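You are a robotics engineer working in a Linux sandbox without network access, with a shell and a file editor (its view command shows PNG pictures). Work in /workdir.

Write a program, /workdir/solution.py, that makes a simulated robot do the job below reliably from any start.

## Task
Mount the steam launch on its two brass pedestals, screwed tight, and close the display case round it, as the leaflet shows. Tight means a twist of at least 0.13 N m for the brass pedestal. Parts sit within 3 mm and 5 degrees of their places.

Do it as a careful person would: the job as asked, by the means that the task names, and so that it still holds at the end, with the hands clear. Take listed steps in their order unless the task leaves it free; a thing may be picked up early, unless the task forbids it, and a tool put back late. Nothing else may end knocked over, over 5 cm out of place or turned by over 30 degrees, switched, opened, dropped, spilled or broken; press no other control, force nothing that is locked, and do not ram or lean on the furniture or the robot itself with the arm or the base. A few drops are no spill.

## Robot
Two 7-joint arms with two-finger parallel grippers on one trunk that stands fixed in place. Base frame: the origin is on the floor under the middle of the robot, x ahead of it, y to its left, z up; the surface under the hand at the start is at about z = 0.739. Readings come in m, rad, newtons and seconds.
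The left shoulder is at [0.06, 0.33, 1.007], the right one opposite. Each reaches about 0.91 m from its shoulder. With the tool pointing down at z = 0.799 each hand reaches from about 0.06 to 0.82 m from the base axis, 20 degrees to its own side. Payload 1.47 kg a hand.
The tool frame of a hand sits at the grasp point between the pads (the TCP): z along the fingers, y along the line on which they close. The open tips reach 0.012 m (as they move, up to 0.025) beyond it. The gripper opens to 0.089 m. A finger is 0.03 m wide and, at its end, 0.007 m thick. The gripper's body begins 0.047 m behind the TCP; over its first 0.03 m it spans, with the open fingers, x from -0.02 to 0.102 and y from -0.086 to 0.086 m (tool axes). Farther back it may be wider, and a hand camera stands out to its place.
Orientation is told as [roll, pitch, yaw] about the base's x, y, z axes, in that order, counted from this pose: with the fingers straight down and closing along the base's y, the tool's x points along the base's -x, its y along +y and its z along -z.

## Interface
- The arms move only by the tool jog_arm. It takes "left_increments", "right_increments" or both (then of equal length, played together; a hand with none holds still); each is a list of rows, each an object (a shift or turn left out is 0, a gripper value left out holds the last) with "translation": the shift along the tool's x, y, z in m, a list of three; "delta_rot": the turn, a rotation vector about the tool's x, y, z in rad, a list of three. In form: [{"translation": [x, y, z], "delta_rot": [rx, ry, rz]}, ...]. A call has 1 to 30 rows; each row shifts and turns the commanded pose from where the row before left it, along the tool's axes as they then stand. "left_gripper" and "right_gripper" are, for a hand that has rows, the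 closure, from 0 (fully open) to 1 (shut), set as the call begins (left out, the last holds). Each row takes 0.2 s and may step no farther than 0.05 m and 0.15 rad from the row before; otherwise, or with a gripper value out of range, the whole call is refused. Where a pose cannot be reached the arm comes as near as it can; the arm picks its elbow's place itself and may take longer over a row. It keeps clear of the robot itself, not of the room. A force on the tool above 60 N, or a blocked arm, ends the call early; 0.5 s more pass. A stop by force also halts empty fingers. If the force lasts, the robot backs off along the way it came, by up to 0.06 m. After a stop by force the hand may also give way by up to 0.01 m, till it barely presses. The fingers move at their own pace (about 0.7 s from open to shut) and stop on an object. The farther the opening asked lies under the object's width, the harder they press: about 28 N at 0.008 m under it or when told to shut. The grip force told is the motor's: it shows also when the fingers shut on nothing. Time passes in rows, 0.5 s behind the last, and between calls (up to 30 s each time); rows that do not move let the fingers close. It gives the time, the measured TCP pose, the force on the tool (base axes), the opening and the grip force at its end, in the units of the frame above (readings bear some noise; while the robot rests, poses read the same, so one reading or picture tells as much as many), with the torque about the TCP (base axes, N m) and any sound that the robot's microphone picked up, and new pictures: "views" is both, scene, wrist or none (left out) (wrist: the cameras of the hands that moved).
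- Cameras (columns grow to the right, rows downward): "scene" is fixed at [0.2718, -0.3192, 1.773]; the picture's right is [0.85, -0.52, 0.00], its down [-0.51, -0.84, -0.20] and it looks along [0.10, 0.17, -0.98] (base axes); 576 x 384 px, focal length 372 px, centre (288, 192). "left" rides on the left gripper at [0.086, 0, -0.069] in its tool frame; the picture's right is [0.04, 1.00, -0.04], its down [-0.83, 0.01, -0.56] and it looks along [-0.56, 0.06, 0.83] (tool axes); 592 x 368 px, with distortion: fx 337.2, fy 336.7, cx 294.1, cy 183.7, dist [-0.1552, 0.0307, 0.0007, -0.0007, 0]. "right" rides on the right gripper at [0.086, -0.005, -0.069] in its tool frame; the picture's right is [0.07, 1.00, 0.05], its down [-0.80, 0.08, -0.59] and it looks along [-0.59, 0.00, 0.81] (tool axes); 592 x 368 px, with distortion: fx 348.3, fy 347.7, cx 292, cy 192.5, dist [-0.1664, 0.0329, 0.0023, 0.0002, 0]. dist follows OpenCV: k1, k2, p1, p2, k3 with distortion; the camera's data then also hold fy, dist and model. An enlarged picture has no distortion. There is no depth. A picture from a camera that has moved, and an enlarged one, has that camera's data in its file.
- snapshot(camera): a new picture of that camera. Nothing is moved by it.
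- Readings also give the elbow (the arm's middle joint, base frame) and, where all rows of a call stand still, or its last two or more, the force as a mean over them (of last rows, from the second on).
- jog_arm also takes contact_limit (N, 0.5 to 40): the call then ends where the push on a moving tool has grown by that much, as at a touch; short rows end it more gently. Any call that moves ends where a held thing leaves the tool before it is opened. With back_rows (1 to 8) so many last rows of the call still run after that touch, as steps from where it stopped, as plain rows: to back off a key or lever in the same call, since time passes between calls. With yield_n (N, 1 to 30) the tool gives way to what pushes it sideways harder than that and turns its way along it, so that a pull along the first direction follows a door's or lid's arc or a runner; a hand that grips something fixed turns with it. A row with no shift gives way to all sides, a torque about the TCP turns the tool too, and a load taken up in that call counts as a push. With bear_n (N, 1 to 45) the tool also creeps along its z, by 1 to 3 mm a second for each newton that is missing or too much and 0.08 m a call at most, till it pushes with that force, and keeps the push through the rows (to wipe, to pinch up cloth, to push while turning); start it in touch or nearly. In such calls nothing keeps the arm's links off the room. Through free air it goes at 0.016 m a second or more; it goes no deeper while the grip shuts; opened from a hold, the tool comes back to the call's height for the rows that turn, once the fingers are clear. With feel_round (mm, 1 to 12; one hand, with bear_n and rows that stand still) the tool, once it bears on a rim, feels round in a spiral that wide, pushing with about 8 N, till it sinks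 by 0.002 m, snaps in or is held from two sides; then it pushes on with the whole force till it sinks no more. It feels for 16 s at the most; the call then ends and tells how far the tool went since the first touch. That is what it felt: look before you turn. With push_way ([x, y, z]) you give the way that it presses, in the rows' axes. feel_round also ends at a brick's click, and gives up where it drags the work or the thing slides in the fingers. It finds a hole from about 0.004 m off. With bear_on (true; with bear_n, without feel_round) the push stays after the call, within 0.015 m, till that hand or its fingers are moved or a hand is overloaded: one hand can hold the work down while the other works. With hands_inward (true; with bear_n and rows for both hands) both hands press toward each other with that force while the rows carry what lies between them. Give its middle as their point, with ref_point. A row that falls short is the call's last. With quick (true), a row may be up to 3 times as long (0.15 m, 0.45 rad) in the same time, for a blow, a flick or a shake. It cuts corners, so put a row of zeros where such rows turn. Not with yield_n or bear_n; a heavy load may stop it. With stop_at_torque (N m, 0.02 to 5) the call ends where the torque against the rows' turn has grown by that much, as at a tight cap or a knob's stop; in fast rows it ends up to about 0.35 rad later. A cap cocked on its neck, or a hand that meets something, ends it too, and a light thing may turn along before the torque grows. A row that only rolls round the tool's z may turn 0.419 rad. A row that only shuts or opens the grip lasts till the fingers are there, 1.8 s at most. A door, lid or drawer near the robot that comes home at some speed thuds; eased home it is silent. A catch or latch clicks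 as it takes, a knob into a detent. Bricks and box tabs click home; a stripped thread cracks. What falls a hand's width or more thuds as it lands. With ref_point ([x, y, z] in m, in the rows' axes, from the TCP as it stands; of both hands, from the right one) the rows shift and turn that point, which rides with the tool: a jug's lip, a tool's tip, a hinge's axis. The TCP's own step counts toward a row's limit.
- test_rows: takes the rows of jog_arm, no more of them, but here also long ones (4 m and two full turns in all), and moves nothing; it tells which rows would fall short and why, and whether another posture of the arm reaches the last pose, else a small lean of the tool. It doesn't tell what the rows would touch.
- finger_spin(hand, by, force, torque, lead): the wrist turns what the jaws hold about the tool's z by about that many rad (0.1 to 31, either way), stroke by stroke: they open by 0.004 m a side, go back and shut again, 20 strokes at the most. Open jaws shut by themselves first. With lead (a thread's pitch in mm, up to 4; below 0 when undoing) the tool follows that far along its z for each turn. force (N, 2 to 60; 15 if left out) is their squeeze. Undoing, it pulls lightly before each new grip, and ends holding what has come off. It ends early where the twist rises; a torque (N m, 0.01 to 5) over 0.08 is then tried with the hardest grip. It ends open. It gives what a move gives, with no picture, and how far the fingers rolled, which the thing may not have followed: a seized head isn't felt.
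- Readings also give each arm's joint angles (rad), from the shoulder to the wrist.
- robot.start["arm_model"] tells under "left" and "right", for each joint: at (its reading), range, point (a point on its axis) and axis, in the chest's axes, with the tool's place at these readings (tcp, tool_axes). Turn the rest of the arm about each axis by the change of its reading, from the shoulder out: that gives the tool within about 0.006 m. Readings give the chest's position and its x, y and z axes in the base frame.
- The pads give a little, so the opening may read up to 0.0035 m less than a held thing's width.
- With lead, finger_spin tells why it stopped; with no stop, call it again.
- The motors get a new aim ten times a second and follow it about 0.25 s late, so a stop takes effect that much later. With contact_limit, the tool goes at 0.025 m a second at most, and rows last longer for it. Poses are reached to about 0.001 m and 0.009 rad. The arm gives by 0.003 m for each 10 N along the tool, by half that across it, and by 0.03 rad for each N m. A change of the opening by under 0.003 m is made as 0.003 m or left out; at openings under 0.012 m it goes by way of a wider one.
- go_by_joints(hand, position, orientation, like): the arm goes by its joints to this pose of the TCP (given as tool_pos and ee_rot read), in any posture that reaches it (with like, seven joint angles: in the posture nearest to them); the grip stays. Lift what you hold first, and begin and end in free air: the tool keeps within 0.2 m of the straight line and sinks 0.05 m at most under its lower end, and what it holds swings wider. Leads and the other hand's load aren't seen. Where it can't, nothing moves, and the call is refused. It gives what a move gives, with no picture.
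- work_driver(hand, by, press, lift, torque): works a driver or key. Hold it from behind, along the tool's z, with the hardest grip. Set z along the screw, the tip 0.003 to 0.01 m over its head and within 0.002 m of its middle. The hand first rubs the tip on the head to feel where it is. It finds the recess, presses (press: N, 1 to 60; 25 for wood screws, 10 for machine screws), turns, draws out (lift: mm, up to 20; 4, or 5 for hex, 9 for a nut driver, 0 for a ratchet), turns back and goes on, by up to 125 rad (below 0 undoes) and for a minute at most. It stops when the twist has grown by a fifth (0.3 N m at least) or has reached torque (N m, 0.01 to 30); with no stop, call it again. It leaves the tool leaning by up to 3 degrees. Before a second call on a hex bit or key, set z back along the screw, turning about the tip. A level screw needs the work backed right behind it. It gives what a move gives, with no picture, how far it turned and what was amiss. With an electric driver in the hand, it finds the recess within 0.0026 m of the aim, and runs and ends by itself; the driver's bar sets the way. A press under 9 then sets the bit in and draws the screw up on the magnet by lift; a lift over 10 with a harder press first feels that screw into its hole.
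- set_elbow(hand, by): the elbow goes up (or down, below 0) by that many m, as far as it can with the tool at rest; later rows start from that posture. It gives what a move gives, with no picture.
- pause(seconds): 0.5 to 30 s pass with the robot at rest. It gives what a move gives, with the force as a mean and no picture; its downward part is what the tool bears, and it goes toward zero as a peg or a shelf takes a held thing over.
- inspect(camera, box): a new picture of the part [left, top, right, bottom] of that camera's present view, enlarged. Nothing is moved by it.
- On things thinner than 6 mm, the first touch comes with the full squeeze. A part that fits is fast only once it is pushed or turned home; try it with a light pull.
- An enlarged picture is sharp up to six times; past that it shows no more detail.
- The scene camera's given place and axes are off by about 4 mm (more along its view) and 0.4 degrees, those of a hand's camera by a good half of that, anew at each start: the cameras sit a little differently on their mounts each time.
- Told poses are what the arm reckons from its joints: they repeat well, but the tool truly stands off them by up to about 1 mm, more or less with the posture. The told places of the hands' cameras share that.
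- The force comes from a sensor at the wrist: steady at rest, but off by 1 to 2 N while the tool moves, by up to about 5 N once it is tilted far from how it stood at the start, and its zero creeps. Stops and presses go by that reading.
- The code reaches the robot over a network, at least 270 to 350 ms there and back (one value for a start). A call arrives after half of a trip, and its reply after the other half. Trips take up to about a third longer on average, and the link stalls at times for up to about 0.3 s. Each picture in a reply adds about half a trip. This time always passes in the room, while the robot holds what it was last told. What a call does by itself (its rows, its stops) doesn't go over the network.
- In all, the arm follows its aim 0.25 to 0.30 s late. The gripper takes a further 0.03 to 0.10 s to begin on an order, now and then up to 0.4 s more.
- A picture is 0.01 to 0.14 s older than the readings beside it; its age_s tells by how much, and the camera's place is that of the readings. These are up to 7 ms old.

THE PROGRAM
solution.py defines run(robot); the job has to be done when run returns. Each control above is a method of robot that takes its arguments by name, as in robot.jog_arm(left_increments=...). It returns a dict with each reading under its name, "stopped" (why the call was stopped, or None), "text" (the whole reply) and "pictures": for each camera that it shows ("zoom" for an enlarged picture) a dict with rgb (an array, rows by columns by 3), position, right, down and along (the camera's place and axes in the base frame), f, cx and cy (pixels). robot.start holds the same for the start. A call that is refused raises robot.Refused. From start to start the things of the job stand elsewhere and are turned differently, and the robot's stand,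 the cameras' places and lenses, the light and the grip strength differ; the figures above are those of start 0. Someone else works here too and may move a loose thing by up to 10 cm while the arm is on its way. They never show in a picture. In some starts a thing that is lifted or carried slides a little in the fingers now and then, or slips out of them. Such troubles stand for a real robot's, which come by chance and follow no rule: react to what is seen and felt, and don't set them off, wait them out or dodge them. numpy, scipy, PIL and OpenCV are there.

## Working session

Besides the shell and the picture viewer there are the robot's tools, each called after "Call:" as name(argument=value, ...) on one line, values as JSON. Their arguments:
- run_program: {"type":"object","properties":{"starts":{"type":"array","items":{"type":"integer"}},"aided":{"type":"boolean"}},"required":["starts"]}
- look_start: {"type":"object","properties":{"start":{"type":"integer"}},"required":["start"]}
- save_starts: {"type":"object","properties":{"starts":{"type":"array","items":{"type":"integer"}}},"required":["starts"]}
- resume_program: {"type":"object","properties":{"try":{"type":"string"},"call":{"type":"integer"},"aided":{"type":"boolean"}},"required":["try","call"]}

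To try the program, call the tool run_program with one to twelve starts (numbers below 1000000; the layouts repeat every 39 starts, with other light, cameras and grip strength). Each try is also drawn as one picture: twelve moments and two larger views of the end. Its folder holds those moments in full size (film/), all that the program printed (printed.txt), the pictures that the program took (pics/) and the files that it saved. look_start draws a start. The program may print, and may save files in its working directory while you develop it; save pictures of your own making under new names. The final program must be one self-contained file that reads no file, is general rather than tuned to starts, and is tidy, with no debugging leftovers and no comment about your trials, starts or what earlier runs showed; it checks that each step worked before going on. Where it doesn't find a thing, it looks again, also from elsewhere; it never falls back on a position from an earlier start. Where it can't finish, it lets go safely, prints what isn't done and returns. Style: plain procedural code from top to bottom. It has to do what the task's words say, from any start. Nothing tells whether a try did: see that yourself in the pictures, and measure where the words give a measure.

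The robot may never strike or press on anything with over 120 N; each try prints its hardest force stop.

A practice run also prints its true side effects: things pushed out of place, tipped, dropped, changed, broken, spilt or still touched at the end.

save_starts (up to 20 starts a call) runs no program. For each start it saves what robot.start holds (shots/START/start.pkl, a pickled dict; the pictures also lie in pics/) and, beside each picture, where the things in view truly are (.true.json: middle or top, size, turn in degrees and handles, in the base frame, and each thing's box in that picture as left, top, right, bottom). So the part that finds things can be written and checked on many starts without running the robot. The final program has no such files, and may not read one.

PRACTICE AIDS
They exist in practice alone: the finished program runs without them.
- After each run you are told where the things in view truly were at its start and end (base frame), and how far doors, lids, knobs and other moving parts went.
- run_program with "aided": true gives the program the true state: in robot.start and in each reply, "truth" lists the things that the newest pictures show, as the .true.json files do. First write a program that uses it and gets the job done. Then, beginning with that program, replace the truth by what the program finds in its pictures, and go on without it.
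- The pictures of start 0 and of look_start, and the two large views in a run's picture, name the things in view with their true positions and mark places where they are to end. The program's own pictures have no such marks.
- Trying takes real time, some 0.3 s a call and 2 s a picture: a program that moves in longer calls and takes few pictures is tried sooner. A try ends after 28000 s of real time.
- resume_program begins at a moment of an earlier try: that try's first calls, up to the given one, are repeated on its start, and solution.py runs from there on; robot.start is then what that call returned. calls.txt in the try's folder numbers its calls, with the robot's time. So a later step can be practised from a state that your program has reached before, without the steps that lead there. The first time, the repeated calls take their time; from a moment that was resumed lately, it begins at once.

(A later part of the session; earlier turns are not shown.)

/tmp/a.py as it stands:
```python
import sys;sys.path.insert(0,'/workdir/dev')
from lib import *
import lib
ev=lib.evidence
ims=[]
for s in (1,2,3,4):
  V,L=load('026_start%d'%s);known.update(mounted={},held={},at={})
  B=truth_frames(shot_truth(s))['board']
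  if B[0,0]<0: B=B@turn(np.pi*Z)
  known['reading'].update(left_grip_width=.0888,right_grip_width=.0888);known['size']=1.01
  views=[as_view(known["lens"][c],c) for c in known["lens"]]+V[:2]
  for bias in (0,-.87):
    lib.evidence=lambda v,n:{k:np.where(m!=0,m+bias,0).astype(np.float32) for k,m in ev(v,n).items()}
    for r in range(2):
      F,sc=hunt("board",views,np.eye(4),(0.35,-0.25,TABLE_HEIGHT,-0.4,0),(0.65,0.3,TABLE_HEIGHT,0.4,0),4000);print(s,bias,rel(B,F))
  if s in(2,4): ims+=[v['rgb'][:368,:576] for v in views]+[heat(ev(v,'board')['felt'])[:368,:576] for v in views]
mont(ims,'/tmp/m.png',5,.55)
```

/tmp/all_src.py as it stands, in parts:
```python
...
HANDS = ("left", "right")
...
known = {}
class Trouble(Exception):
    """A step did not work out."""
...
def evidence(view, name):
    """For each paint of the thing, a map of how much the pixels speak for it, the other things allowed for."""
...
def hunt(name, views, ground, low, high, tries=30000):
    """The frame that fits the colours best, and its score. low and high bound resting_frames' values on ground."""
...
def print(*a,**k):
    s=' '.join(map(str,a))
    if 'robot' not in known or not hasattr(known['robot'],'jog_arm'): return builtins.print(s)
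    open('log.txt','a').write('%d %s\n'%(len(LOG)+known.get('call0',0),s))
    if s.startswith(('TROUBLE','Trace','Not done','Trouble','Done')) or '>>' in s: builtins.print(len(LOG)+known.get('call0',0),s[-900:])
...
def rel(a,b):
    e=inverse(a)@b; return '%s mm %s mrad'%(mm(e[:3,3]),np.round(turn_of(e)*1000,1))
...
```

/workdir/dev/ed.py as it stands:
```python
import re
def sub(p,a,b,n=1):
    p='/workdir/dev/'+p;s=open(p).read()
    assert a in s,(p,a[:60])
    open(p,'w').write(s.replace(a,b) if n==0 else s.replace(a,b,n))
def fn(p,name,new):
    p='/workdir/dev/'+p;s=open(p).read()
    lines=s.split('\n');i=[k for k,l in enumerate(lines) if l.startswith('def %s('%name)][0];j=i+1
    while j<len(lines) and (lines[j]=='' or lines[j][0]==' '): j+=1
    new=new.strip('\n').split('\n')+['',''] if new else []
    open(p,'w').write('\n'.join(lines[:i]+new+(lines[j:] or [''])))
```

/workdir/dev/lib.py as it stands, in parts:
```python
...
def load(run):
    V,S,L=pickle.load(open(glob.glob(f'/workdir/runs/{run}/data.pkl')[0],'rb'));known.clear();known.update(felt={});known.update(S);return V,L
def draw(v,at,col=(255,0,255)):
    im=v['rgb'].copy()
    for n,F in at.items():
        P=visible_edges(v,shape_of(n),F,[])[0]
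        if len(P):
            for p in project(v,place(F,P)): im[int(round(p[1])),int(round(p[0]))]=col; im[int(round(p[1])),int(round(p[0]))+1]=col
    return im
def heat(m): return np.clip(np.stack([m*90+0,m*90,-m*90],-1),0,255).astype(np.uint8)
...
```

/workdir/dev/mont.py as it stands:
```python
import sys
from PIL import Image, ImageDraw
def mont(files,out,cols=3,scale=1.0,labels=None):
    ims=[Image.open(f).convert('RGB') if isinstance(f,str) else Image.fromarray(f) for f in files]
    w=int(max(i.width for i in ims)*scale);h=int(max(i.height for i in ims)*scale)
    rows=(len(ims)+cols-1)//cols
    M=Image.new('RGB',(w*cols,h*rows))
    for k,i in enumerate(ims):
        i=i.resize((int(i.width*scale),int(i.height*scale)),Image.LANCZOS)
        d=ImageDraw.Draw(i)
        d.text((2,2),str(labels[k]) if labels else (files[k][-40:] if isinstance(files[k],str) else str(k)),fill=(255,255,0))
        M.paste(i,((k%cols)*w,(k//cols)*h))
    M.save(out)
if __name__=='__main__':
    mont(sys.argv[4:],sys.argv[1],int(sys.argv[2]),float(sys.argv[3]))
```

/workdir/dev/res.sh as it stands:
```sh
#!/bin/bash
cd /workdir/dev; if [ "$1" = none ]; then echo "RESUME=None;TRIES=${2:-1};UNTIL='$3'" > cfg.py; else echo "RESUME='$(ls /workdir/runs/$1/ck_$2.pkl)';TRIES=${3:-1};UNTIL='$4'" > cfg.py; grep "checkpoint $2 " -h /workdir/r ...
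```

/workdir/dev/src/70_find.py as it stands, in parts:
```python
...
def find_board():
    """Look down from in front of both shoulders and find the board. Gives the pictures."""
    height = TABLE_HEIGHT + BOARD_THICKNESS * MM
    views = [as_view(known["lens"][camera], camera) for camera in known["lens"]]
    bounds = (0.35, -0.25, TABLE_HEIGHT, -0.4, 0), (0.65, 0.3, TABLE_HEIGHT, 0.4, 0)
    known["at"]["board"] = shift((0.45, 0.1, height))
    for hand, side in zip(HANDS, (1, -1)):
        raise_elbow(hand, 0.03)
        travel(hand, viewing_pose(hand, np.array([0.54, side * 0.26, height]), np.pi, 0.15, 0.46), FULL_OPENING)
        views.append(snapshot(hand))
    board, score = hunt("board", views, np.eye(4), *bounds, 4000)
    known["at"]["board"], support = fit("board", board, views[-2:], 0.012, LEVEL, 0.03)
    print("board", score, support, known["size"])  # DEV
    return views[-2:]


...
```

View /tmp/m.png

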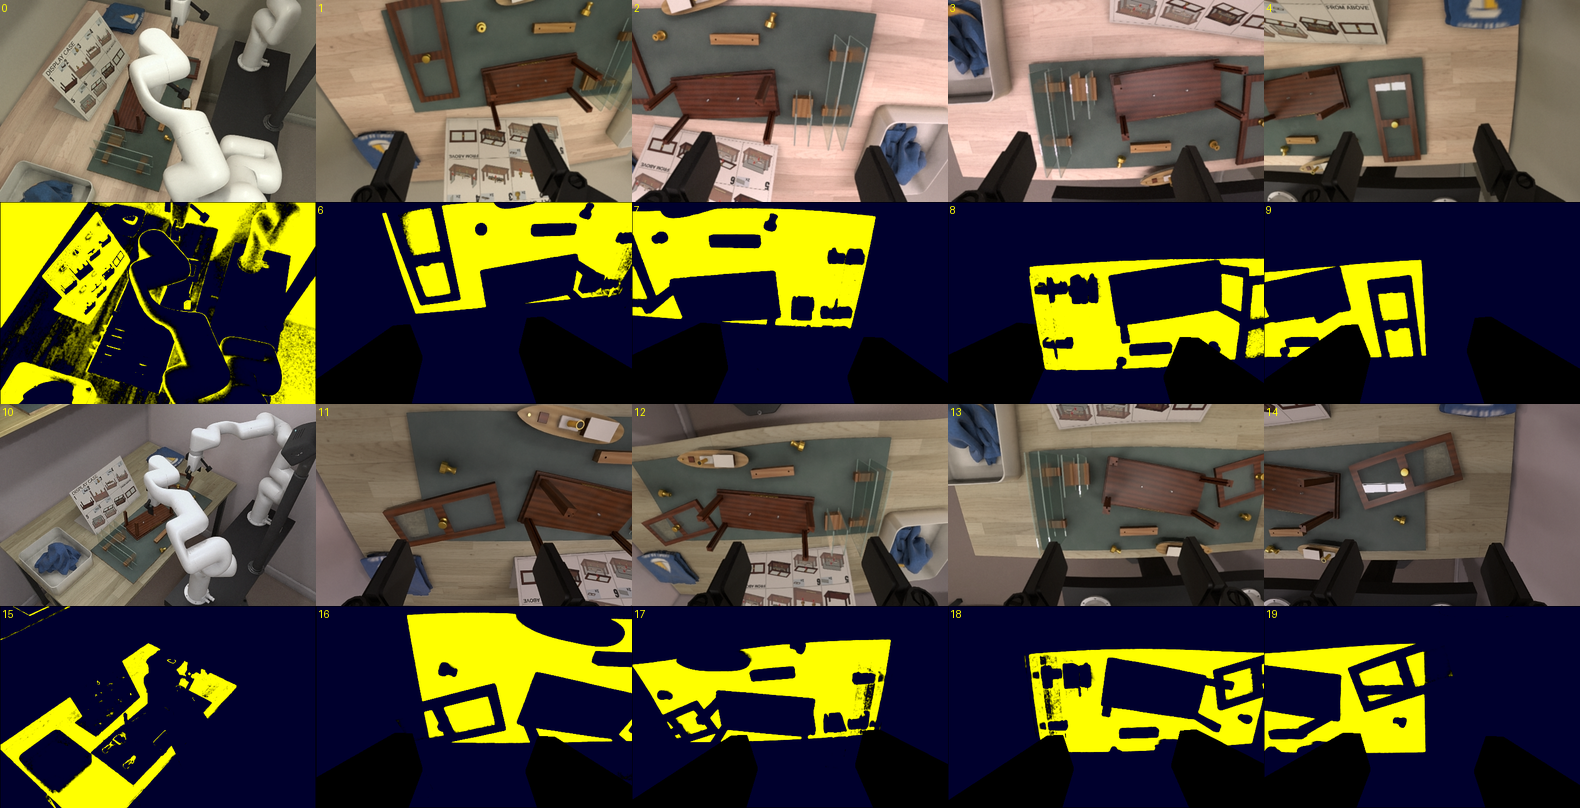

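```bash
cd /workdir/dev; python3 - <<'E'
from ed import *
sub('src/70_find.py','for camera in known["lens"]]','for camera in HANDS]')
sub('src/70_find.py','''    return views[-2:]''','''    if support < 0.5:
        raise Trouble("the board is not to be found")
    return views[-2:]''')
sub('src/70_find.py','board, score = hunt("board", views, np.eye(4), *bounds, 4000)','board = hunt("board", views, np.eye(4), *bounds, 4000)[0]')
sub('src/70_find.py','print("board", score, ','print("board", rel(board, known["at"]["board"]), ')
E
sed -i 's/for c in known\["lens"\]\]+V/for c in HANDS]+V/;s/in (0,-.87)/in (0,)/' /tmp/a.py; python3 /tmp/a.py; ./res.sh none 4
```

```text
1 0 [  0.83  -3.77 -10.58] mm [ 0.   0.  -9.3] mrad
1 0 [  1.72  -2.98 -10.58] mm [ 0.   0.  -5.8] mrad
2 0 [  2.56 -10.34   5.92] mm [ 0.   0.  35.7] mrad
2 0 [ 0.23 -9.67  5.92] mm [ 0.  0. 25.] mrad
3 0 [-3.6   8.16  4.92] mm [0.  0.  0.7] mrad
3 0 [-2.67 13.19  4.92] mm [ 0.  0. -2.] mrad
4 0 [-0.24  9.98 -4.08] mm [ 0.   0.  15.6] mrad
4 0 [-0.82 10.01 -4.08] mm [ 0.   0.  18.2] mrad
```

Call:
run_program(starts=[1,2,3,4,6,7,8,9], aided=true)

```text
start 1: the program ran to its end; ended at 1087 s after 471 calls; force stops 0; side effects: long pane is still touched; picture: runs/027_start1/film.png
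truly, at the start (base frame, m): display case base middle [0.571, -0.05, 0.828], turned -96.0 degrees; model steam launch middle [0.438, 0.121, 0.783], turned -138.0 degrees; display case lid middle [0.516, -0.354, 0.777], turned 77.0 degrees; long pane middle [0.615, 0.268, 0.821], turned -13.0 degrees; short pane middle [0.662, 0.174, 0.821], turned -13.0 degrees; long pane middle [0.607, 0.235, 0.821], turned -13.0 degrees; short pane middle [0.654, 0.14, 0.821], turned -13.0 degrees; brass pedestal middle [0.433, -0.128, 0.773], turned 105.0 degrees; brass pedestal middle [0.405, -0.306, 0.773], turned 68.0 degrees; display case project board middle [0.524, -0.039, 0.766], turned -103.0 degrees
truly, at the end (base frame, m): display case base middle [0.572, -0.05, 0.828], turned -96.0 degrees; model steam launch middle [0.572, -0.05, 0.838], turned -96.0 degrees; display case lid middle [0.516, -0.354, 0.777], turned 77.0 degrees; long pane middle [0.554, -0.047, 0.968], turned -96.0 degrees; short pane middle [0.585, 0.078, 0.838], turned -6.0 degrees; long pane middle [0.622, -0.054, 0.838], turned 84.0 degrees; short pane middle [0.559, -0.177, 0.838], turned -6.0 degrees; brass pedestal middle [0.568, -0.093, 0.797], turned 62.0 degrees; brass pedestal middle [0.577, -0.007, 0.797], turned -137.0 degrees; display case project board middle [0.524, -0.039, 0.766], turned -103.0 degrees; display case leaflet middle [0.815, -0.142, 0.882], turned -99.0 degrees
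89    [89] >> the left forearm leant on something, up to 4 N
107 Trouble: the pedestal 1 slipped out of the fingers
421 Trouble: the right hand finds no free way
423 Trouble: the right hand finds no free way
452 Trouble: the long pane 2 slipped out of the fingers
471 Trouble: the right hand finds no free way

start 2: the program ran to its end; ended at 789 s after 367 calls; force stops 0; side effects: long pane is still touched; picture: runs/027_start2/film.png
truly, at the start (base frame, m): display case base middle [0.517, 0.122, 0.809], turned -81.0 degrees; model steam launch middle [0.278, 0.094, 0.771], turned 105.0 degrees; display case lid middle [0.43, -0.168, 0.759], turned -174.0 degrees; long pane middle [0.454, 0.421, 0.802], turned 3.0 degrees; short pane middle [0.523, 0.344, 0.802], turned 3.0 degrees; long pane middle [0.455, 0.387, 0.802], turned 3.0 degrees; short pane middle [0.524, 0.312, 0.802], turned 3.0 degrees; brass pedestal middle [0.316, 0.241, 0.756], turned 74.0 degrees; brass pedestal middle [0.363, -0.027, 0.759], turned 153.0 degrees; display case project board middle [0.45, 0.108, 0.749], turned -87.0 degrees
truly, at the end (base frame, m): display case base middle [0.519, 0.124, 0.809], turned -82.0 degrees; model steam launch middle [0.519, 0.124, 0.819], turned -82.0 degrees; display case lid middle [0.431, -0.168, 0.759], turned -174.0 degrees; long pane middle [0.454, 0.421, 0.802], turned 3.0 degrees; short pane middle [0.537, 0.0, 0.819], turned 8.0 degrees; long pane middle [0.501, 0.121, 0.944], turned -82.0 degrees; short pane middle [0.501, 0.247, 0.819], turned 8.0 degrees; brass pedestal middle [0.525, 0.082, 0.78], turned -78.0 degrees; brass pedestal middle [0.513, 0.165, 0.78], turned -96.0 degrees; display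 case project board middle [0.45, 0.108, 0.749], turned -87.0 degrees; display case leaflet middle [0.766, 0.055, 0.865], turned -94.0 degrees
98 Trouble: the pedestal 1 slipped out of the fingers
343 Trouble: the right hand finds no free way
345 Trouble: the right hand finds no free way
365 Trouble: the right hand finds no free way
367 Trouble: the right hand finds no free way

start 3: the program ran to its end; ended at 1023 s after 431 calls; force stops 0; side effects: none; picture: runs/027_start3/film.png
truly, at the start (base frame, m): display case base middle [0.621, 0.051, 0.815], turned -72.0 degrees; model steam launch middle [0.412, 0.113, 0.769], turned 76.0 degrees; display case lid middle [0.622, -0.261, 0.763], turned 21.0 degrees; long pane middle [0.514, 0.371, 0.808], turned 13.0 degrees; short pane middle [0.6, 0.305, 0.808], turned 13.0 degrees; long pane middle [0.522, 0.337, 0.808], turned 13.0 degrees; short pane middle [0.608, 0.271, 0.808], turned 13.0 degrees; brass pedestal middle [0.445, -0.057, 0.759], turned 71.0 degrees; brass pedestal middle [0.569, -0.097, 0.759], turned -2.0 degrees; display case project board middle [0.568, 0.045, 0.751], turned -77.0 degrees
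truly, at the end (base frame, m): display case base middle [0.622, 0.05, 0.815], turned -72.0 degrees; model steam launch middle [0.623, 0.049, 0.826], turned -72.0 degrees; display case lid middle [0.623, 0.05, 0.894], turned -72.0 degrees; long pane middle [0.574, 0.033, 0.826], turned -72.0 degrees; short pane middle [0.58, 0.176, 0.826], turned 18.0 degrees; long pane middle [0.671, 0.066, 0.826], turned 108.0 degrees; short pane middle [0.664, -0.076, 0.826], turned -162.0 degrees; brass pedestal middle [0.609, 0.092, 0.784], turned 70.0 degrees; brass pedestal middle [0.636, 0.007, 0.784], turned 173.0 degrees
431 Done

start 4: the program ran to its end; ended at 389 s after 163 calls; force stops 0; side effects: none; picture: runs/027_start4/film.png
truly, at the start (base frame, m): display case base middle [0.552, 0.135, 0.824], turned -99.0 degrees; model steam launch middle [0.363, 0.029, 0.795], turned -96.0 degrees; display case lid middle [0.597, -0.212, 0.771], turned 107.0 degrees; long pane middle [0.521, 0.453, 0.817], turned 1.0 degrees; short pane middle [0.592, 0.371, 0.817], turned 1.0 degrees; long pane middle [0.521, 0.418, 0.817], turned 1.0 degrees; short pane middle [0.593, 0.335, 0.817], turned 1.0 degrees; brass pedestal middle [0.35, 0.251, 0.767], turned -23.0 degrees; brass pedestal middle [0.462, -0.192, 0.767], turned -17.0 degrees; display case project board middle [0.509, 0.122, 0.76], turned -89.0 degrees
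truly, at the end (base frame, m): display case base middle [0.552, 0.135, 0.824], turned -99.0 degrees; model steam launch middle [0.363, 0.029, 0.795], turned -96.0 degrees; display case lid middle [0.597, -0.212, 0.771], turned 107.0 degrees; long pane middle [0.521, 0.453, 0.817], turned 1.0 degrees; short pane middle [0.592, 0.371, 0.817], turned 1.0 degrees; long pane middle [0.522, 0.418, 0.817], turned 1.0 degrees; short pane middle [0.593, 0.335, 0.817], turned 1.0 degrees; brass pedestal middle [0.379, 0.373, 0.766], turned 171.0 degrees; brass pedestal middle [0.529, -0.339, 0.759], turned -142.0 degrees; display case project board middle [0.509, 0.122, 0.76], turned -89.0 degrees; display case leaflet middle [0.834, 0.214, 0.876], turned -86.0 degrees
98    [98] >> heard: thud
98 Trouble: the pedestal 1 slipped out of the fingers
110 Trouble: something is in the way to the pedestal 2
148    [148] >> heard: thud
148 Trouble: the pedestal 1 slipped out of the fingers
163 Trouble: the pedestal 2 slipped out of the fingers

start 6: the program ran to its end; ended at 1010 s after 425 calls; force stops 0; side effects: none; picture: runs/027_start6/film.png
truly, at the start (base frame, m): display case base middle [0.6, 0.079, 0.82], turned -76.0 degrees; model steam launch middle [0.401, 0.241, 0.792], turned 90.0 degrees; display case lid middle [0.605, -0.276, 0.768], turned -91.0 degrees; long pane middle [0.536, 0.412, 0.813], turned 6.0 degrees; short pane middle [0.613, 0.338, 0.813], turned 6.0 degrees; long pane middle [0.54, 0.377, 0.813], turned 6.0 degrees; short pane middle [0.617, 0.304, 0.813], turned 6.0 degrees; brass pedestal middle [0.452, 0.002, 0.765], turned -36.0 degrees; brass pedestal middle [0.48, -0.092, 0.765], turned 73.0 degrees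; display case project board middle [0.553, 0.087, 0.757], turned -84.0 degrees; display case leaflet middle [0.847, 0.009, 0.873], turned -85.0 degrees
truly, at the end (base frame, m): display case base middle [0.601, 0.079, 0.82], turned -76.0 degrees; model steam launch middle [0.601, 0.079, 0.831], turned -76.0 degrees; display case lid middle [0.601, 0.079, 0.898], turned 104.0 degrees; long pane middle [0.65, 0.091, 0.831], turned -76.0 degrees; short pane middle [0.57, 0.205, 0.831], turned 14.0 degrees; long pane middle [0.552, 0.067, 0.831], turned -76.0 degrees; short pane middle [0.633, -0.047, 0.831], turned 14.0 degrees
65 Trouble: the pedestal 1 has moved
425 Done

start 7: the program ran to its end; ended at 32 s after 19 calls; force stops 0; side effects: none; picture: runs/027_start7/film.png
truly, at the start (base frame, m): display case base middle [0.554, 0.054, 0.828], turned -91.0 degrees; model steam launch middle [0.372, 0.19, 0.799], turned 53.0 degrees; display case lid middle [0.398, -0.242, 0.775], turned 147.0 degrees; long pane middle [0.556, 0.36, 0.82], turned -9.0 degrees; short pane middle [0.61, 0.267, 0.82], turned -9.0 degrees; long pane middle [0.55, 0.326, 0.82], turned -9.0 degrees; short pane middle [0.605, 0.233, 0.82], turned -9.0 degrees; brass pedestal middle [0.321, -0.057, 0.771], turned 49.0 degrees; brass pedestal middle [0.406, -0.117, 0.771], turned 3.0 degrees; display case project board middle [0.485, 0.041, 0.764], turned -99.0 degrees; display case leaflet middle [0.791, -0.04, 0.88], turned -90.0 degrees
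truly, at the end (base frame, m): display case base middle [0.554, 0.054, 0.828], turned -91.0 degrees; model steam launch middle [0.372, 0.19, 0.799], turned 53.0 degrees; display case lid middle [0.398, -0.242, 0.775], turned 147.0 degrees; long pane middle [0.556, 0.36, 0.82], turned -9.0 degrees; short pane middle [0.61, 0.267, 0.82], turned -9.0 degrees; long pane middle [0.55, 0.326, 0.82], turned -9.0 degrees; short pane middle [0.605, 0.233, 0.82], turned -9.0 degrees; brass pedestal middle [0.321, -0.057, 0.771], turned 49.0 degrees; brass pedestal middle [0.406, -0.117, 0.771], turned 3.0 degrees; display case project board middle [0.485, 0.041, 0.764], turned -99.0 degrees; display case leaflet middle [0.791, -0.04, 0.88], turned -90.0 degrees
7 Trouble: the board is not to be found
11 Trouble: the board is not to be found
15 Trouble: the board is not to be found
19 Trouble: the board is not to be found

start 8: the program ran to its end; ended at 603 s after 253 calls; force stops 0; side effects: none; picture: runs/027_start8/film.png
truly, at the start (base frame, m): display case base middle [0.565, 0.17, 0.823], turned 111.0 degrees; model steam launch middle [0.417, 0.221, 0.801], turned 98.0 degrees; display case lid middle [0.556, -0.097, 0.774], turned -166.0 degrees; long pane middle [0.484, 0.486, 0.816], turned 8.0 degrees; short pane middle [0.559, 0.416, 0.816], turned 8.0 degrees; long pane middle [0.489, 0.453, 0.816], turned 8.0 degrees; short pane middle [0.563, 0.383, 0.816], turned 8.0 degrees; brass pedestal middle [0.341, 0.041, 0.758], turned -162.0 degrees; brass pedestal middle [0.493, 0.004, 0.77], turned 19.0 degrees; display case project board middle [0.507, 0.177, 0.763], turned -82.0 degrees
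truly, at the end (base frame, m): display case base middle [0.567, 0.17, 0.823], turned 111.0 degrees; model steam launch middle [0.454, 0.236, 0.782], turned 94.0 degrees; display case lid middle [0.556, -0.097, 0.774], turned -166.0 degrees; long pane middle [0.485, 0.485, 0.816], turned 8.0 degrees; short pane middle [0.559, 0.417, 0.816], turned 8.0 degrees; long pane middle [0.489, 0.452, 0.816], turned 8.0 degrees; short pane middle [0.563, 0.384, 0.816], turned 8.0 degrees; brass pedestal middle [0.582, 0.131, 0.794], turned -64.0 degrees; brass pedestal middle [0.552, 0.209, 0.794], turned 130.0 degrees; display case project board middle [0.507, 0.177, 0.763], turned -82.0 degrees; display case leaflet middle [0.837, 0.168, 0.88], turned -93.0 degrees
224 Trouble: the launch slipped out of the fingers
245 Trouble: there is no way to carry the launch
249 Trouble: there is no way to carry the launch
253 Trouble: there is no way to carry the launch

start 9: the program ran to its end; ended at 1124 s after 461 calls; force stops 0; side effects: none; picture: runs/027_start9/film.png
truly, at the start (base frame, m): display case base middle [0.584, -0.239, 0.814], turned -95.0 degrees; model steam launch middle [0.416, 0.002, 0.785], turned 77.0 degrees; display case lid middle [0.447, -0.515, 0.762], turned 149.0 degrees; long pane middle [0.606, 0.171, 0.807], turned -11.0 degrees; short pane middle [0.656, 0.076, 0.807], turned -11.0 degrees; long pane middle [0.599, 0.136, 0.807], turned -11.0 degrees; short pane middle [0.65, 0.043, 0.807], turned -11.0 degrees; brass pedestal middle [0.392, -0.207, 0.758], turned -55.0 degrees; brass pedestal middle [0.399, -0.292, 0.758], turned 9.0 degrees; display case project board middle [0.522, -0.145, 0.751], turned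 -101.0 degrees
truly, at the end (base frame, m): display case base middle [0.585, -0.239, 0.814], turned -95.0 degrees; model steam launch middle [0.585, -0.239, 0.824], turned -95.0 degrees; display case lid middle [0.584, -0.239, 0.892], turned -95.0 degrees; long pane middle [0.636, -0.244, 0.824], turned -95.0 degrees; short pane middle [0.597, -0.109, 0.824], turned -5.0 degrees; long pane middle [0.535, -0.234, 0.824], turned -95.0 degrees; short pane middle [0.573, -0.369, 0.824], turned 175.0 degrees; brass pedestal middle [0.589, -0.195, 0.783], turned 164.0 degrees; brass pedestal middle [0.581, -0.283, 0.783], turned -168.0 degrees
65 Trouble: the pedestal 1 has moved
182 Trouble: the pedestal 1 is not to be found
461 Done
```

```bash
cd /workdir/runs; for s in 1 2 3 4 6 8 9; do echo "== $s"; grep -h "in hand\|   hold p\|slipped\|left the tool\|checkpoint end" 027_start$s/log.txt | sed 's/  */ /g;s/; the commanded.*//' | cut -c1-130; done
```

```text
== 1
86 hold pedestal 1 err [0.6 0.6 0.6] []
107 [107] stop: stopped in row 3 (right hand): the held thing left the tool
107 Trouble: the pedestal 1 slipped out of the fingers
125 hold pedestal 2 err [-0.5 -0.1 0.2] []
151 in hand pedestal 2 0.96 [-0.38 0.27 -1.75] mm [ 3.6 1.3 -14.4] mrad err [-0.1 -0. -0.4]
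282 in hand launch 0.96 [-0.34 -0.95 -0.14] mm [-23.1 -4.4 0.9] mrad err [0.2 0.2 0.3]
284 in hand launch 0.97 [ 0.65 -0.36 -0.07] mm [-1.1 -4.4 -2. ] mrad err [-0.6 0.7 0.8]
321 in hand short pane 1 0.89 [-0.24 0. 1.31] mm [ 0. 4.2 -0. ] mrad err [0.3 0. 0.9]
353 in hand short pane 2 0.89 [0.37 0. 2.63] mm [ 0. -2.7 -0. ] mrad err [0.6 0. 0.6]
389 in hand long pane 1 0.9 [-1.82 0. -5.21] mm [ 0. 25.3 -0. ] mrad err [-0. 1.7 4.4]
452 [452] stop: stopped in row 4 (left hand): the held thing left the tool
452 Trouble: the long pane 2 slipped out of the fingers
471 == checkpoint end call 471 t 1086.6 cpu 69
== 2
82 hold pedestal 1 err [-0. 0. 1.] []
98 [98] stop: stopped in row 3 (right hand): the held thing left the tool
98 Trouble: the pedestal 1 slipped out of the fingers
118 in hand pedestal 2 0.97 [ 0.03 0.32 -2.55] mm [ 0.8 -1.2 -5.5] mrad err [-0.6 -0.3 -0.7]
190 in hand pedestal 1 0.96 [ 0.03 -0.22 0.55] mm [ 0.1 -4.2 -46.1] mrad err [ 0.6 -0.2 -0.4]
240 in hand launch 0.79 [-0.23 2.98 1.14] mm [70.1 4.1 7.3] mrad err [ 0. -0.5 0.6]
242 in hand launch 0.82 [-0.1 -0.16 0.43] mm [ 2.6 -1.1 0.9] mrad err [-0. 0.4 0.1]
286 in hand short pane 1 0.85 [-0.17 0. 0.33] mm [-0. 1. 0.] mrad err [-1.1 -0.2 -0.5]
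316 in hand short pane 2 0.79 [-0.64 0. 0.46] mm [0. 3. 0.] mrad err [-1. -0.5 -1.5]
367 == checkpoint end call 367 t 787.9 cpu 54
== 3
75 hold pedestal 1 err [-0.3 0. -0.4] []
96 hold pedestal 1 err [-0.1 -0.4 0.5] []
119 in hand pedestal 1 0.97 [ 0.57 0.32 -0.03] mm [-5.3 -2.9 -2.4] mrad err [ 0.3 -0.1 0.3]
172 hold pedestal 2 err [ 0.9 -0.5 0.8] []
196 in hand pedestal 2 0.96 [-0.66 0.05 0.3 ] mm [ -1.6 0.4 -12.3] mrad err [ 0.3 -0.6 0.4]
254 in hand launch 0.88 [-0.1 -0.96 0.03] mm [-16.7 -5.2 -9.8] mrad err [ 0.2 0.6 -0.6]
256 in hand launch 0.85 [ 0.12 -0.84 0.3 ] mm [-4.3 1.4 3.2] mrad err [-0.4 -0.2 -0.3]
288 in hand short pane 1 0.85 [ 0.42 -0. -0.24] mm [-0. -0.3 0. ] mrad err [-0.4 -0.2 -0.1]
318 in hand short pane 2 0.84 [-0.84 -0. 0.37] mm [-0. -1.9 0. ] mrad err [-0.8 -0.5 0.2]
348 in hand long pane 1 0.83 [0.37 0. 0.21] mm [ 0. -2.4 0. ] mrad err [ 0.2 -0.3 -0. ]
384 in hand long pane 2 0.83 [ 0.22 -0. -0.45] mm [-0. -0.3 0. ] mrad err [ 0. -0.2 -0.3]
411 in hand lid 0.96 [ 0.19 0.33 -0.32] mm [ 1.8 -2.9 3.6] mrad err [0.2 0.2 0.5]
414 in hand lid 0.97 [-0.02 0.02 0.17] mm [-0.5 1.6 -2. ] mrad err [-0.4 -0.3 0.8]
431 == checkpoint end call 431 t 1022.5 cpu 69
== 4
98 [98] stop: stopped in row 22 (left hand): the held thing left the tool
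98 Trouble: the pedestal 1 slipped out of the fingers
148 [148] stop: stopped in row 7 (right hand): the held thing left the tool
148 Trouble: the pedestal 1 slipped out of the fingers
163 [163] stop: stopped in row 11 (left hand): the held thing left the tool
163 Trouble: the pedestal 2 slipped out of the fingers
163 == checkpoint end call 163 t 389.2 cpu 53
== 6
78 hold pedestal 2 err [-0.6 -0.1 -0.5] []
100 in hand pedestal 2 0.98 [-0.51 0.31 -0.18] mm [ 0.7 9.7 -18.9] mrad err [-0.1 0.3 -0.5]
183 hold pedestal 1 err [ 0.3 -0.3 -0.2] []
206 in hand pedestal 1 0.97 [-0.05 0.32 0.45] mm [ 2. -5.2 -40.2] mrad err [-0.1 0.4 -0.3]
254 in hand launch 0.88 [-0.85 1.06 0.91] mm [25.7 6.3 5.5] mrad err [-0.3 -0.4 0.5]
256 in hand launch 0.88 [-0.13 -0.5 -0.82] mm [-1.1 1. -0.1] mrad err [ 0.1 -0.1 0. ]
286 in hand short pane 1 0.86 [ 0.01 -0. 1.48] mm [-0. 1.1 0. ] mrad err [-0.6 -0.2 0.5]
316 in hand short pane 2 0.85 [ 0.13 -0. 1.06] mm [-0. -1.6 -0. ] mrad err [0. 0.1 0.4]
347 in hand long pane 1 0.84 [-1.22 0. 0.68] mm [-0. -2.5 -0. ] mrad err [-0.7 0.3 0.4]
377 in hand long pane 2 0.86 [-0.46 -0. 0.48] mm [ 0. -4.8 -0. ] mrad err [-0.1 0.9 -0.2]
404 in hand lid 0.97 [-0.12 0.17 -0.07] mm [-9. 1.5 0.3] mrad err [ 1.2 -0.1 0.3]
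407 in hand lid 0.95 [ 0.29 -0.34 0.58] mm [-0.8 -4.4 1.6] mrad err [-0.9 -0.1 0.5]
425 == checkpoint end call 425 t 1009.5 cpu 74
== 8
71 hold pedestal 1 err [1.8 0.2 0.1] []
92 in hand pedestal 1 0.98 [0.27 0.63 0.84] mm [-2.5 0.5 -8.4] mrad err [1.5 0.9 0.6]
143 hold pedestal 2 err [-0.2 0.3 -2.2] []
169 in hand pedestal 2 0.98 [-0.78 -1.05 -0.13] mm [ 1.3 0. -12.2] mrad err [1.5 1.3 1.9]
224 [224] stop: stopped in row 5 (left hand): the held thing left the tool
224 Trouble: the launch slipped out of the fingers
253 == checkpoint end call 253 t 602.5 cpu 51
== 9
81 hold pedestal 2 err [0.6 0.8 0.6] []
102 in hand pedestal 2 0.99 [ 0.35 -0.3 -0.59] mm [ -7. 5.5 -25.4] mrad err [-1.2 1. -0.8]
209 hold pedestal 1 err [ 0.1 1.8 -1.3] []
229 in hand pedestal 1 0.98 [-0.01 0.64 -1.61] mm [ 3.7 5.2 -27.1] mrad err [-0.8 0.6 -1.1]
288 in hand launch 0.82 [-0.63 -0.83 -0.77] mm [-15. 5.2 6.8] mrad err [-0.7 1.6 -1.2]
290 in hand launch 0.83 [ 0.05 0.73 -0.55] mm [-1. -1.1 -0.1] mrad err [-0.8 1. -0.7]
320 in hand short pane 1 0.92 [0.43 0. 0.21] mm [ 0. -0.1 -0. ] mrad err [ 0. 0.4 -1.1]
351 in hand short pane 2 0.87 [-1.81 -0. -0.9 ] mm [-0. 2.6 0. ] mrad err [-1.6 0.6 -0.9]
388 in hand long pane 1 0.8 [ 0.42 -0. -1.11] mm [ 0. -6.6 -0. ] mrad err [-0.6 0.7 -1.6]
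417 in hand long pane 2 0.82 [ 0.9 -0. 0.61] mm [-0. -0.3 -0. ] mrad err [-0.3 -0. -0.8]
443 in hand lid 0.96 [-0.33 -0.37 0.11] mm [-6.4 0.6 3. ] mrad err [ 0.6 0.3 -0.4]
445 in hand lid 0.96 [ 0.05 -0.15 0.67] mm [-0.7 2.1 -0.9] mrad err [-0.3 0.8 -0.7]
461 == checkpoint end call 461 t 1124.0 cpu 77
```

```bash
cd /workdir/dev; cat > carries.py <<'E'
import sys;sys.path.insert(0,'/workdir/dev')
from lib import *
import re
for d in sorted(glob.glob('/workdir/runs/%s*'%sys.argv[1])):
    run=d.split('/')[-1];V,L=load(run);o=run[4:]+':';c0=known.get('call0',0)
    for l in open(d+'/log.txt'):
        m=re.match(r'(\d+)    grip (.*) (left|right) ([\d.]+)',l)
        if not m: continue
        i=int(m[1])-1-c0;h=m[3];w=L[i][2][h+'_grip_width'];j=i
        ts=L[i][2]['time_s'];f=L[i][2][h+'_grasp_force']
        while j<len(L)-1 and abs(L[j][2].get(h+'_grip_width',w)-w)<.0022: j+=1
        r=L[j][2];out=r.get(h+'_grip_width',w)<w-.002
        o+=' %s%s %ds'%(m[2][:2],m[2][-1] if m[2][-1] in '12' else '',r['time_s']-ts)+(' OUT(h%d)'%(1000*(r[h+'_tool_pos'][2]-L[i][2][h+'_tool_pos'][2])) if out else '')+','
    print(o,'F',f if 'f' in dir() else '')
E
python3 carries.py 026;python3 carries.py 027; grep -v "elbow\|stroke\|tight" ../runs/027_start4/log.txt | awk '$1>55' | sed 's/  */ /g' | cut -c1-140
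```

```text
start1: pe1 12s, pe1 23s, pe1 13s, pe1 63s, pe2 3s OUT(h67), pe2 13s, pe2 32s, la 26s, sh1 2589s, F 25.1
start2: pe1 29s, pe2 13s, pe2 22s, la 30s, sh1 23s, sh1 5s, F 25.7
start3: pe1 10s, pe1 2829s, pe1 9s, pe1 31s, pe2 18s, pe2 23s, F 27.3
start4: pe1 14s, pe1 26s, pe2 13s, pe2 28s, la 28s, sh1 21s, sh1 21s, sh1 1s, F 22.2
57 plate 0.48760676
63 hunt long pane 1 0.55 [ 21. 294. 4.] 1.0
63 long pane 1 0.94
63 hunt long pane 2 0.41 [ 21. 330. 3.] 1.0
63 long pane 2 0.89
63 hunt short pane 1 0.63 [ 87. 212. 3.] 1.0
63 short pane 1 0.94
63 hunt short pane 2 0.26 [ 88. 248. 4.] 1.0
63 short pane 2 0.9
63 == checkpoint survey call 63 t 134.9 cpu 25
69 hunt pedestal 1 0.43 [ -55. -301. -2.] 0.69
69 measure pedestal 1 right 0.36 err [ 1.5 0.8 -10.8] 0.853
84 hunt pedestal 1 0.53 [ -62. -327. -1.] 0.38
89 hunt pedestal 1 0.51 [ -60. -327. 13.] 0.02
89 measure pedestal 1 right 0.96 err [-0.1 1.1 0.8] -0.002
89 plan pedestal 1 [('left', -0.5, 0.0), ('right', -0.5, 0.0)]
93 glance pedestal 1 0.92 [-0.07 0.04 -0.33] mm [-0. -0. -0.] mrad err [-0.2 0.8 0.8]
96 grip pedestal 1 left 24.8 25.0 [ 0.58 0.35 -0.07] mm [ 1.9 -2.4 1. ] mrad
98 [98] stop: stopped in row 22 (left hand): the held thing left the tool; the commanded pose is now the measured one
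98 [98] >> heard: thud
98 Trouble: the pedestal 1 slipped out of the fingers
98 == checkpoint t98 call 98 t 230.2 cpu 38
104 hunt pedestal 2 0.46 [-147. 142. -2.] 0.62
104 measure pedestal 2 left 0.96 err [-0. -0.5 0.5] 0.006
104 plan pedestal 2 [('left', -0.62, 0.0), ('right', -1.12, 0.6)]
106 glance pedestal 2 0.93 [-0.17 -0.17 -0.07] mm [ 0. 0. -0.] mrad err [-0.2 -0.4 0.3]
110 Trouble: something is in the way to the pedestal 2
110 == checkpoint t110 call 110 t 259.1 cpu 41
126 hunt pedestal 1 0.59 [-129. 124. 4.] 0.57
132 hunt pedestal 1 0.39 [-110. 108. 5.] 0.21
132 measure pedestal 1 left 0.99 err [-0.2 0.1 0.2] -0.231
132 plan pedestal 1 [('left', -3.63, 0.6), ('right', -0.99, 0.0)]
141 glance pedestal 1 0.99 [-0.66 -0.38 0.46] mm [0. 0. 0.] mrad err [-0.3 0.6 -0.5]
144 grip pedestal 1 right 25.2 25.0 [ 0.06 -0.54 0.25] mm [ 4.1 0.9 -6. ] mrad
148 [148] stop: stopped in row 7 (right hand): the held thing left the tool; the commanded pose is now the measured one
148 [148] >> heard: thud
148 Trouble: the pedestal 1 slipped out of the fingers
148 == checkpoint t148 call 148 t 348.5 cpu 46
155 hunt pedestal 2 0.56 [-149. 147. 11.] 0.07
155 measure pedestal 2 left 0.95 err [ 0.2 -0.4 0.3] 0.001
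155 plan pedestal 2 [('left', -0.62, 0.0), ('right', -1.12, 0.6)]
157 glance pedestal 2 0.95 [ 0.08 0.19 -0.36] mm [-0. 0. -0.] mrad err [ 0.4 -0.1 0.4]
160 grip pedestal 2 left 25.2 25.0 [-0.01 -0.97 -0.44] mm [ 4.5 -0.2 -1.4] mrad
163 [163] stop: stopped in row 11 (left hand): the held thing left the tool; the commanded pose is now the measured one
163 Trouble: the pedestal 2 slipped out of the fingers
163 == checkpoint t163 call 163 t 389.2 cpu 53
163 == checkpoint end call 163 t 389.2 cpu 53Traceback (most recent call last):
  File "/workdir/dev/carries.py", line 13, in <module>
    o+=' %s%s %ds'%(m[2][:2],m[2][-1] if m[2][-1] in '12' else '',r['time_s']-ts)+(' OUT(h%d)'%(1000*(r[h+'_tool_pos'][2]-L[i][2][h+'_tool_pos'][2])) if out else '')+','
                                                                  ~^^^^^^^^^^
KeyError: 'time_s'
```

```bash
cd /workdir/runs; grep -v "elbow\|stroke\|tight\|plan " 027_start1/log.txt | awk '$1>380' | sed 's/  */ /g' | cut -c1-140; echo; grep -v "elbow\|stroke\|tight" 027_start8/log.txt | awk '$1>205' | sed 's/  */ /g' | cut -c1-140; head -8 027_start7/log.txt | cut -c1-140
```

```text
389 watch base 0.84 [-0.06 0.35 0.28] mm [ 0.9 2.4 -1.7] mrad
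389 in hand long pane 1 0.9 [-1.82 0. -5.21] mm [ 0. 25.3 -0. ] mrad err [-0. 1.7 4.4]
392 hold long pane 1 err [ 0. 1.4 10.9] [(1, 84.0)]
393 over [ 0.99 -0.68 6.39] mm [-0.9 -1.7 -1.4] mrad
397 feel (0, 0, 0) [ 0.77 -0.04 -9.51] mm [-1.9 -4.7 -1. ] mrad [ 1.6 1.1 -1.9] [0.11, 0.12, -0.06]
401 down [-0.01 -0.84 10.98] mm [-4.7 -3.7 -1.9] mrad [ 0.5 -0.8 4.9] [0.14, 0.22, -0.03]
409 confirm long pane 1 0.85 0.93 [-0.29 0.84 0.96] mm [-0. 4.2 -2.2] mrad
409 == checkpoint l1 call 409 t 948.0 cpu 57
413 measure long pane 2 left 0.95 err [-0.3 0.5 -0.6] 1.0
415 glance long pane 2 0.93 [-0. 0.16 0. ] mm [ 0. 0. -0.] mrad err [-0.2 0.7 -0.6]
418 grip long pane 2 left 2.9 2.91 [ 0.33 0.13 -0.29] mm [-5.3 1.4 -0.6] mrad
421 glance base 0.78 [ 0.22 0.71 -0. ] mm [-0. 0. -0.5] mrad err [ 0.9 0.6 -0.1]
421 watch (np.float64(6.18), array([ 0.39, -0.03, 1.09]))
421 Trouble: the right hand finds no free way
421 == checkpoint t421 call 421 t 977.4 cpu 59
423 glance base 0.78 [ 0.15 0.24 -0. ] mm [-0. 0. 1.9] mrad err [ 1.1 0.4 -0.1]
423 watch (np.float64(6.17), array([ 0.39, -0.03, 1.09]))
423 Trouble: the right hand finds no free way
423 == checkpoint t423 call 423 t 980.3 cpu 60
434 measure long pane 2 left 0.6 err [0.6 2.4 6.4] 1.0
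441 hunt long pane 2 0.58 [ 22. 318. 4.] 1.0
441 long pane 2 0.84
445 measure long pane 2 left 0.93 err [ 0.2 0.7 -0.4] 1.0
447 glance long pane 2 0.96 [-0. -0.33 0. ] mm [ 0. 0. -0.] mrad err [ 0.1 0.4 -0.4]
450 grip long pane 2 left 2.9 2.91 [-0.5 0.07 -0.69] mm [-0.2 2.3 2.3] mrad
452 [452] stop: stopped in row 4 (left hand): the held thing left the tool; the commanded pose is now the measured one
452 Trouble: the long pane 2 slipped out of the fingers
452 == checkpoint t452 call 452 t 1043.6 cpu 65
459 hunt long pane 2 0.43 [ 13. 319. 3.] 1.0
459 long pane 2 0.86
463 measure long pane 2 left 0.94 err [ 0. 0.3 -0.6] 0.999
465 glance long pane 2 0.96 [-0. -0.3 0. ] mm [ 0. 0. -0.] mrad err [-0. 0. -0.6]
468 grip long pane 2 left 2.9 2.91 [ 0.46 -0.45 -0.4 ] mm [-2.6 2.2 0.2] mrad
471 glance base 0.81 [-0.13 -0.19 -0. ] mm [-0. 0. -0.6] mrad err [ 0.9 0.6 -0.1]
471 watch (np.float64(6.45), array([ 0.43, -0.06, 1.07]))
471 Trouble: the right hand finds no free way
471 == checkpoint t471 call 471 t 1086.6 cpu 69
471 == checkpoint end call 471 t 1086.6 cpu 69

208 glance base 0.81 [-0.9 -1.84 -0. ] mm [-0. 0. 3.7] mrad err [1.2 0.9 0.1]
209 glance pedestal 2 0.94 [1.57 0.84 2.79] mm [ 0. -0. 15.3] mrad err [1.1 1.5 2.2]
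210 == checkpoint p2 call 210 t 496.2 cpu 41
210 == checkpoint peds call 210 t 496.2 cpu 41
210 plan launch [('left', -1.0, 1.0), ('left', 0.0, 0.0), ('right', -1.18, 1.17), ('right', -0.57, 0.5)]
216 hunt launch 0.52 [-81. 56. 5.] 1.0
216 measure launch left 0.88 err [ 1.9 -0. 0. ] 1.0
216 plan launch [('left', -1.0, 1.0), ('left', -0.0, 0.0), ('right', -1.18, 1.17), ('right', -0.61, 0.5)]
219 glance launch 0.81 [0.34 0.66 0.23] mm [-0. 0. 0.] mrad err [1.2 0.2 0.3]
222 grip launch left 42.8 43.99 [ 0.02 -0.09 0.29] mm [ 1.6 -1.9 -1.8] mrad
224 [224] stop: stopped in row 5 (left hand): the held thing left the tool; the commanded pose is now the measured one
224 Trouble: the launch slipped out of the fingers
224 == checkpoint t224 call 224 t 535.5 cpu 43
225 plan launch [('left', -1.0, 1.0), ('left', 0.0, 0.0), ('right', -1.18, 1.17), ('right', -0.57, 0.5)]
239 hunt launch 0.31 [-85. 70. 36.] -0.11
239 rough launch 0.88 [ -0.06 -12.29 4.23] mm [-210.9 -4.4 9.1] mrad
245 hunt launch 0.35 [-82. 67. 22.] 0.06
245 measure launch left 0.81 err [1.3 0.5 0.6] 0.1
245 plan launch []
245 Trouble: there is no way to carry the launch
245 == checkpoint t245 call 245 t 585.3 cpu 48
245 plan launch []
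249 hunt launch 0.3 [-84. 67. 24.] 0.0
249 measure launch left 0.85 err [ 1.1 0.3 -0.2] 0.096
249 plan launch []
249 Trouble: there is no way to carry the launch
249 == checkpoint t249 call 249 t 594.6 cpu 49
249 plan launch []
253 hunt launch 0.32 [-82. 69. 21.] 0.07
253 measure launch left 0.83 err [1.2 0.8 0.6] 0.096
253 plan launch []
253 Trouble: there is no way to carry the launch
253 == checkpoint t253 call 253 t 602.5 cpu 51
253 == checkpoint end call 253 t 602.5 cpu 51
3    elbow right [-21.95  42.3    3.38] 7.5
7 board [ -2.49 -12.28  -2.3 ] mm [-0.   0.  10.9] mrad 0.2748267898383372 0.9433180731153845
7 Trouble: the board is not to be found
7 == checkpoint t7 call 7 t 15.6 cpu 2
11 board [-3.05  6.64 11.77] mm [-0.   0.  41.9] mrad 0.2938388625592417 0.928936080508406
11 Trouble: the board is not to be found
11 == checkpoint t11 call 11 t 21.0 cpu 3
15 board [-12.47  -7.32  14.62] mm [-0.  -0.  54.6] mrad 0.25995316159250587 0.9360318630478563
```

```bash
cd /workdir/dev; python3 - <<'E'
from ed import *
sub('carries.py',"r=L[j][2];","r=L[j][2] if 'time_s' in L[j][2] else L[j-1][2];")
E
python3 carries.py 027; cat > /tmp/a.py <<'E'
import sys;sys.path.insert(0,'/workdir/dev')
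from lib import *
V,L=load('027_start7');known.update(held={})
ims=[draw(v,{'board':known['at']['board']}) for v in V[:2]]
known['at']={}
ims+=[known['lens']['left']['rgb'],known['lens']['right']['rgb']]
print(known['felt'])
ims+=[heat(evidence(v,'board')['felt']) for v in V[:2]]
V,L=load('027_start8');ims+=[draw(v,{'launch':known['at']['launch']})[:368] for v in V[-2:]]
mont(ims,'/tmp/m.png',4,.75)
E
python3 /tmp/a.py
```

```text
start1: pe1 13s, pe1 6s OUT(h61), pe2 15s, pe2 19s, pe1 12s, la 29s, sh1 32s, sh2 34s, lo1 55s, lo2 23s, lo2 3s OUT(h141), lo2 7s, F 24.8
start2: pe1 12s, pe1 1s OUT(h30), pe2 15s, pe1 36s, la 39s, sh1 33s, sh2 33s, lo1 25s, lo1 9s, F 25.8
start3: pe1 10s, pe1 12s, pe1 22s, pe2 21s, pe2 25s, la 29s, sh1 38s, sh2 32s, lo1 39s, lo2 51s, li 26s, F 27.9
start4: pe1 6s OUT(h190), pe1 9s OUT(h69), pe2 9s OUT(h68), F 27.9
start6: pe2 12s, pe2 24s, pe1 16s, pe1 26s, la 25s, sh1 36s, sh2 32s, lo1 40s, lo2 34s, li 24s, F 27.7
start7: F 27.7
start8: pe1 16s, pe1 23s, pe2 14s, pe2 31s, la 3s OUT(h165), F 27.9
start9: pe2 15s, pe2 22s, pe1 15s, pe1 23s, la 24s, sh1 40s, sh2 36s, lo1 43s, lo2 36s, li 22s, F 27.5
{'left': array([-0.0063,  0.163 ,  4.4753], dtype=float32), 'right': array([-0.1912,  0.0813,  4.4865], dtype=float32)}
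```

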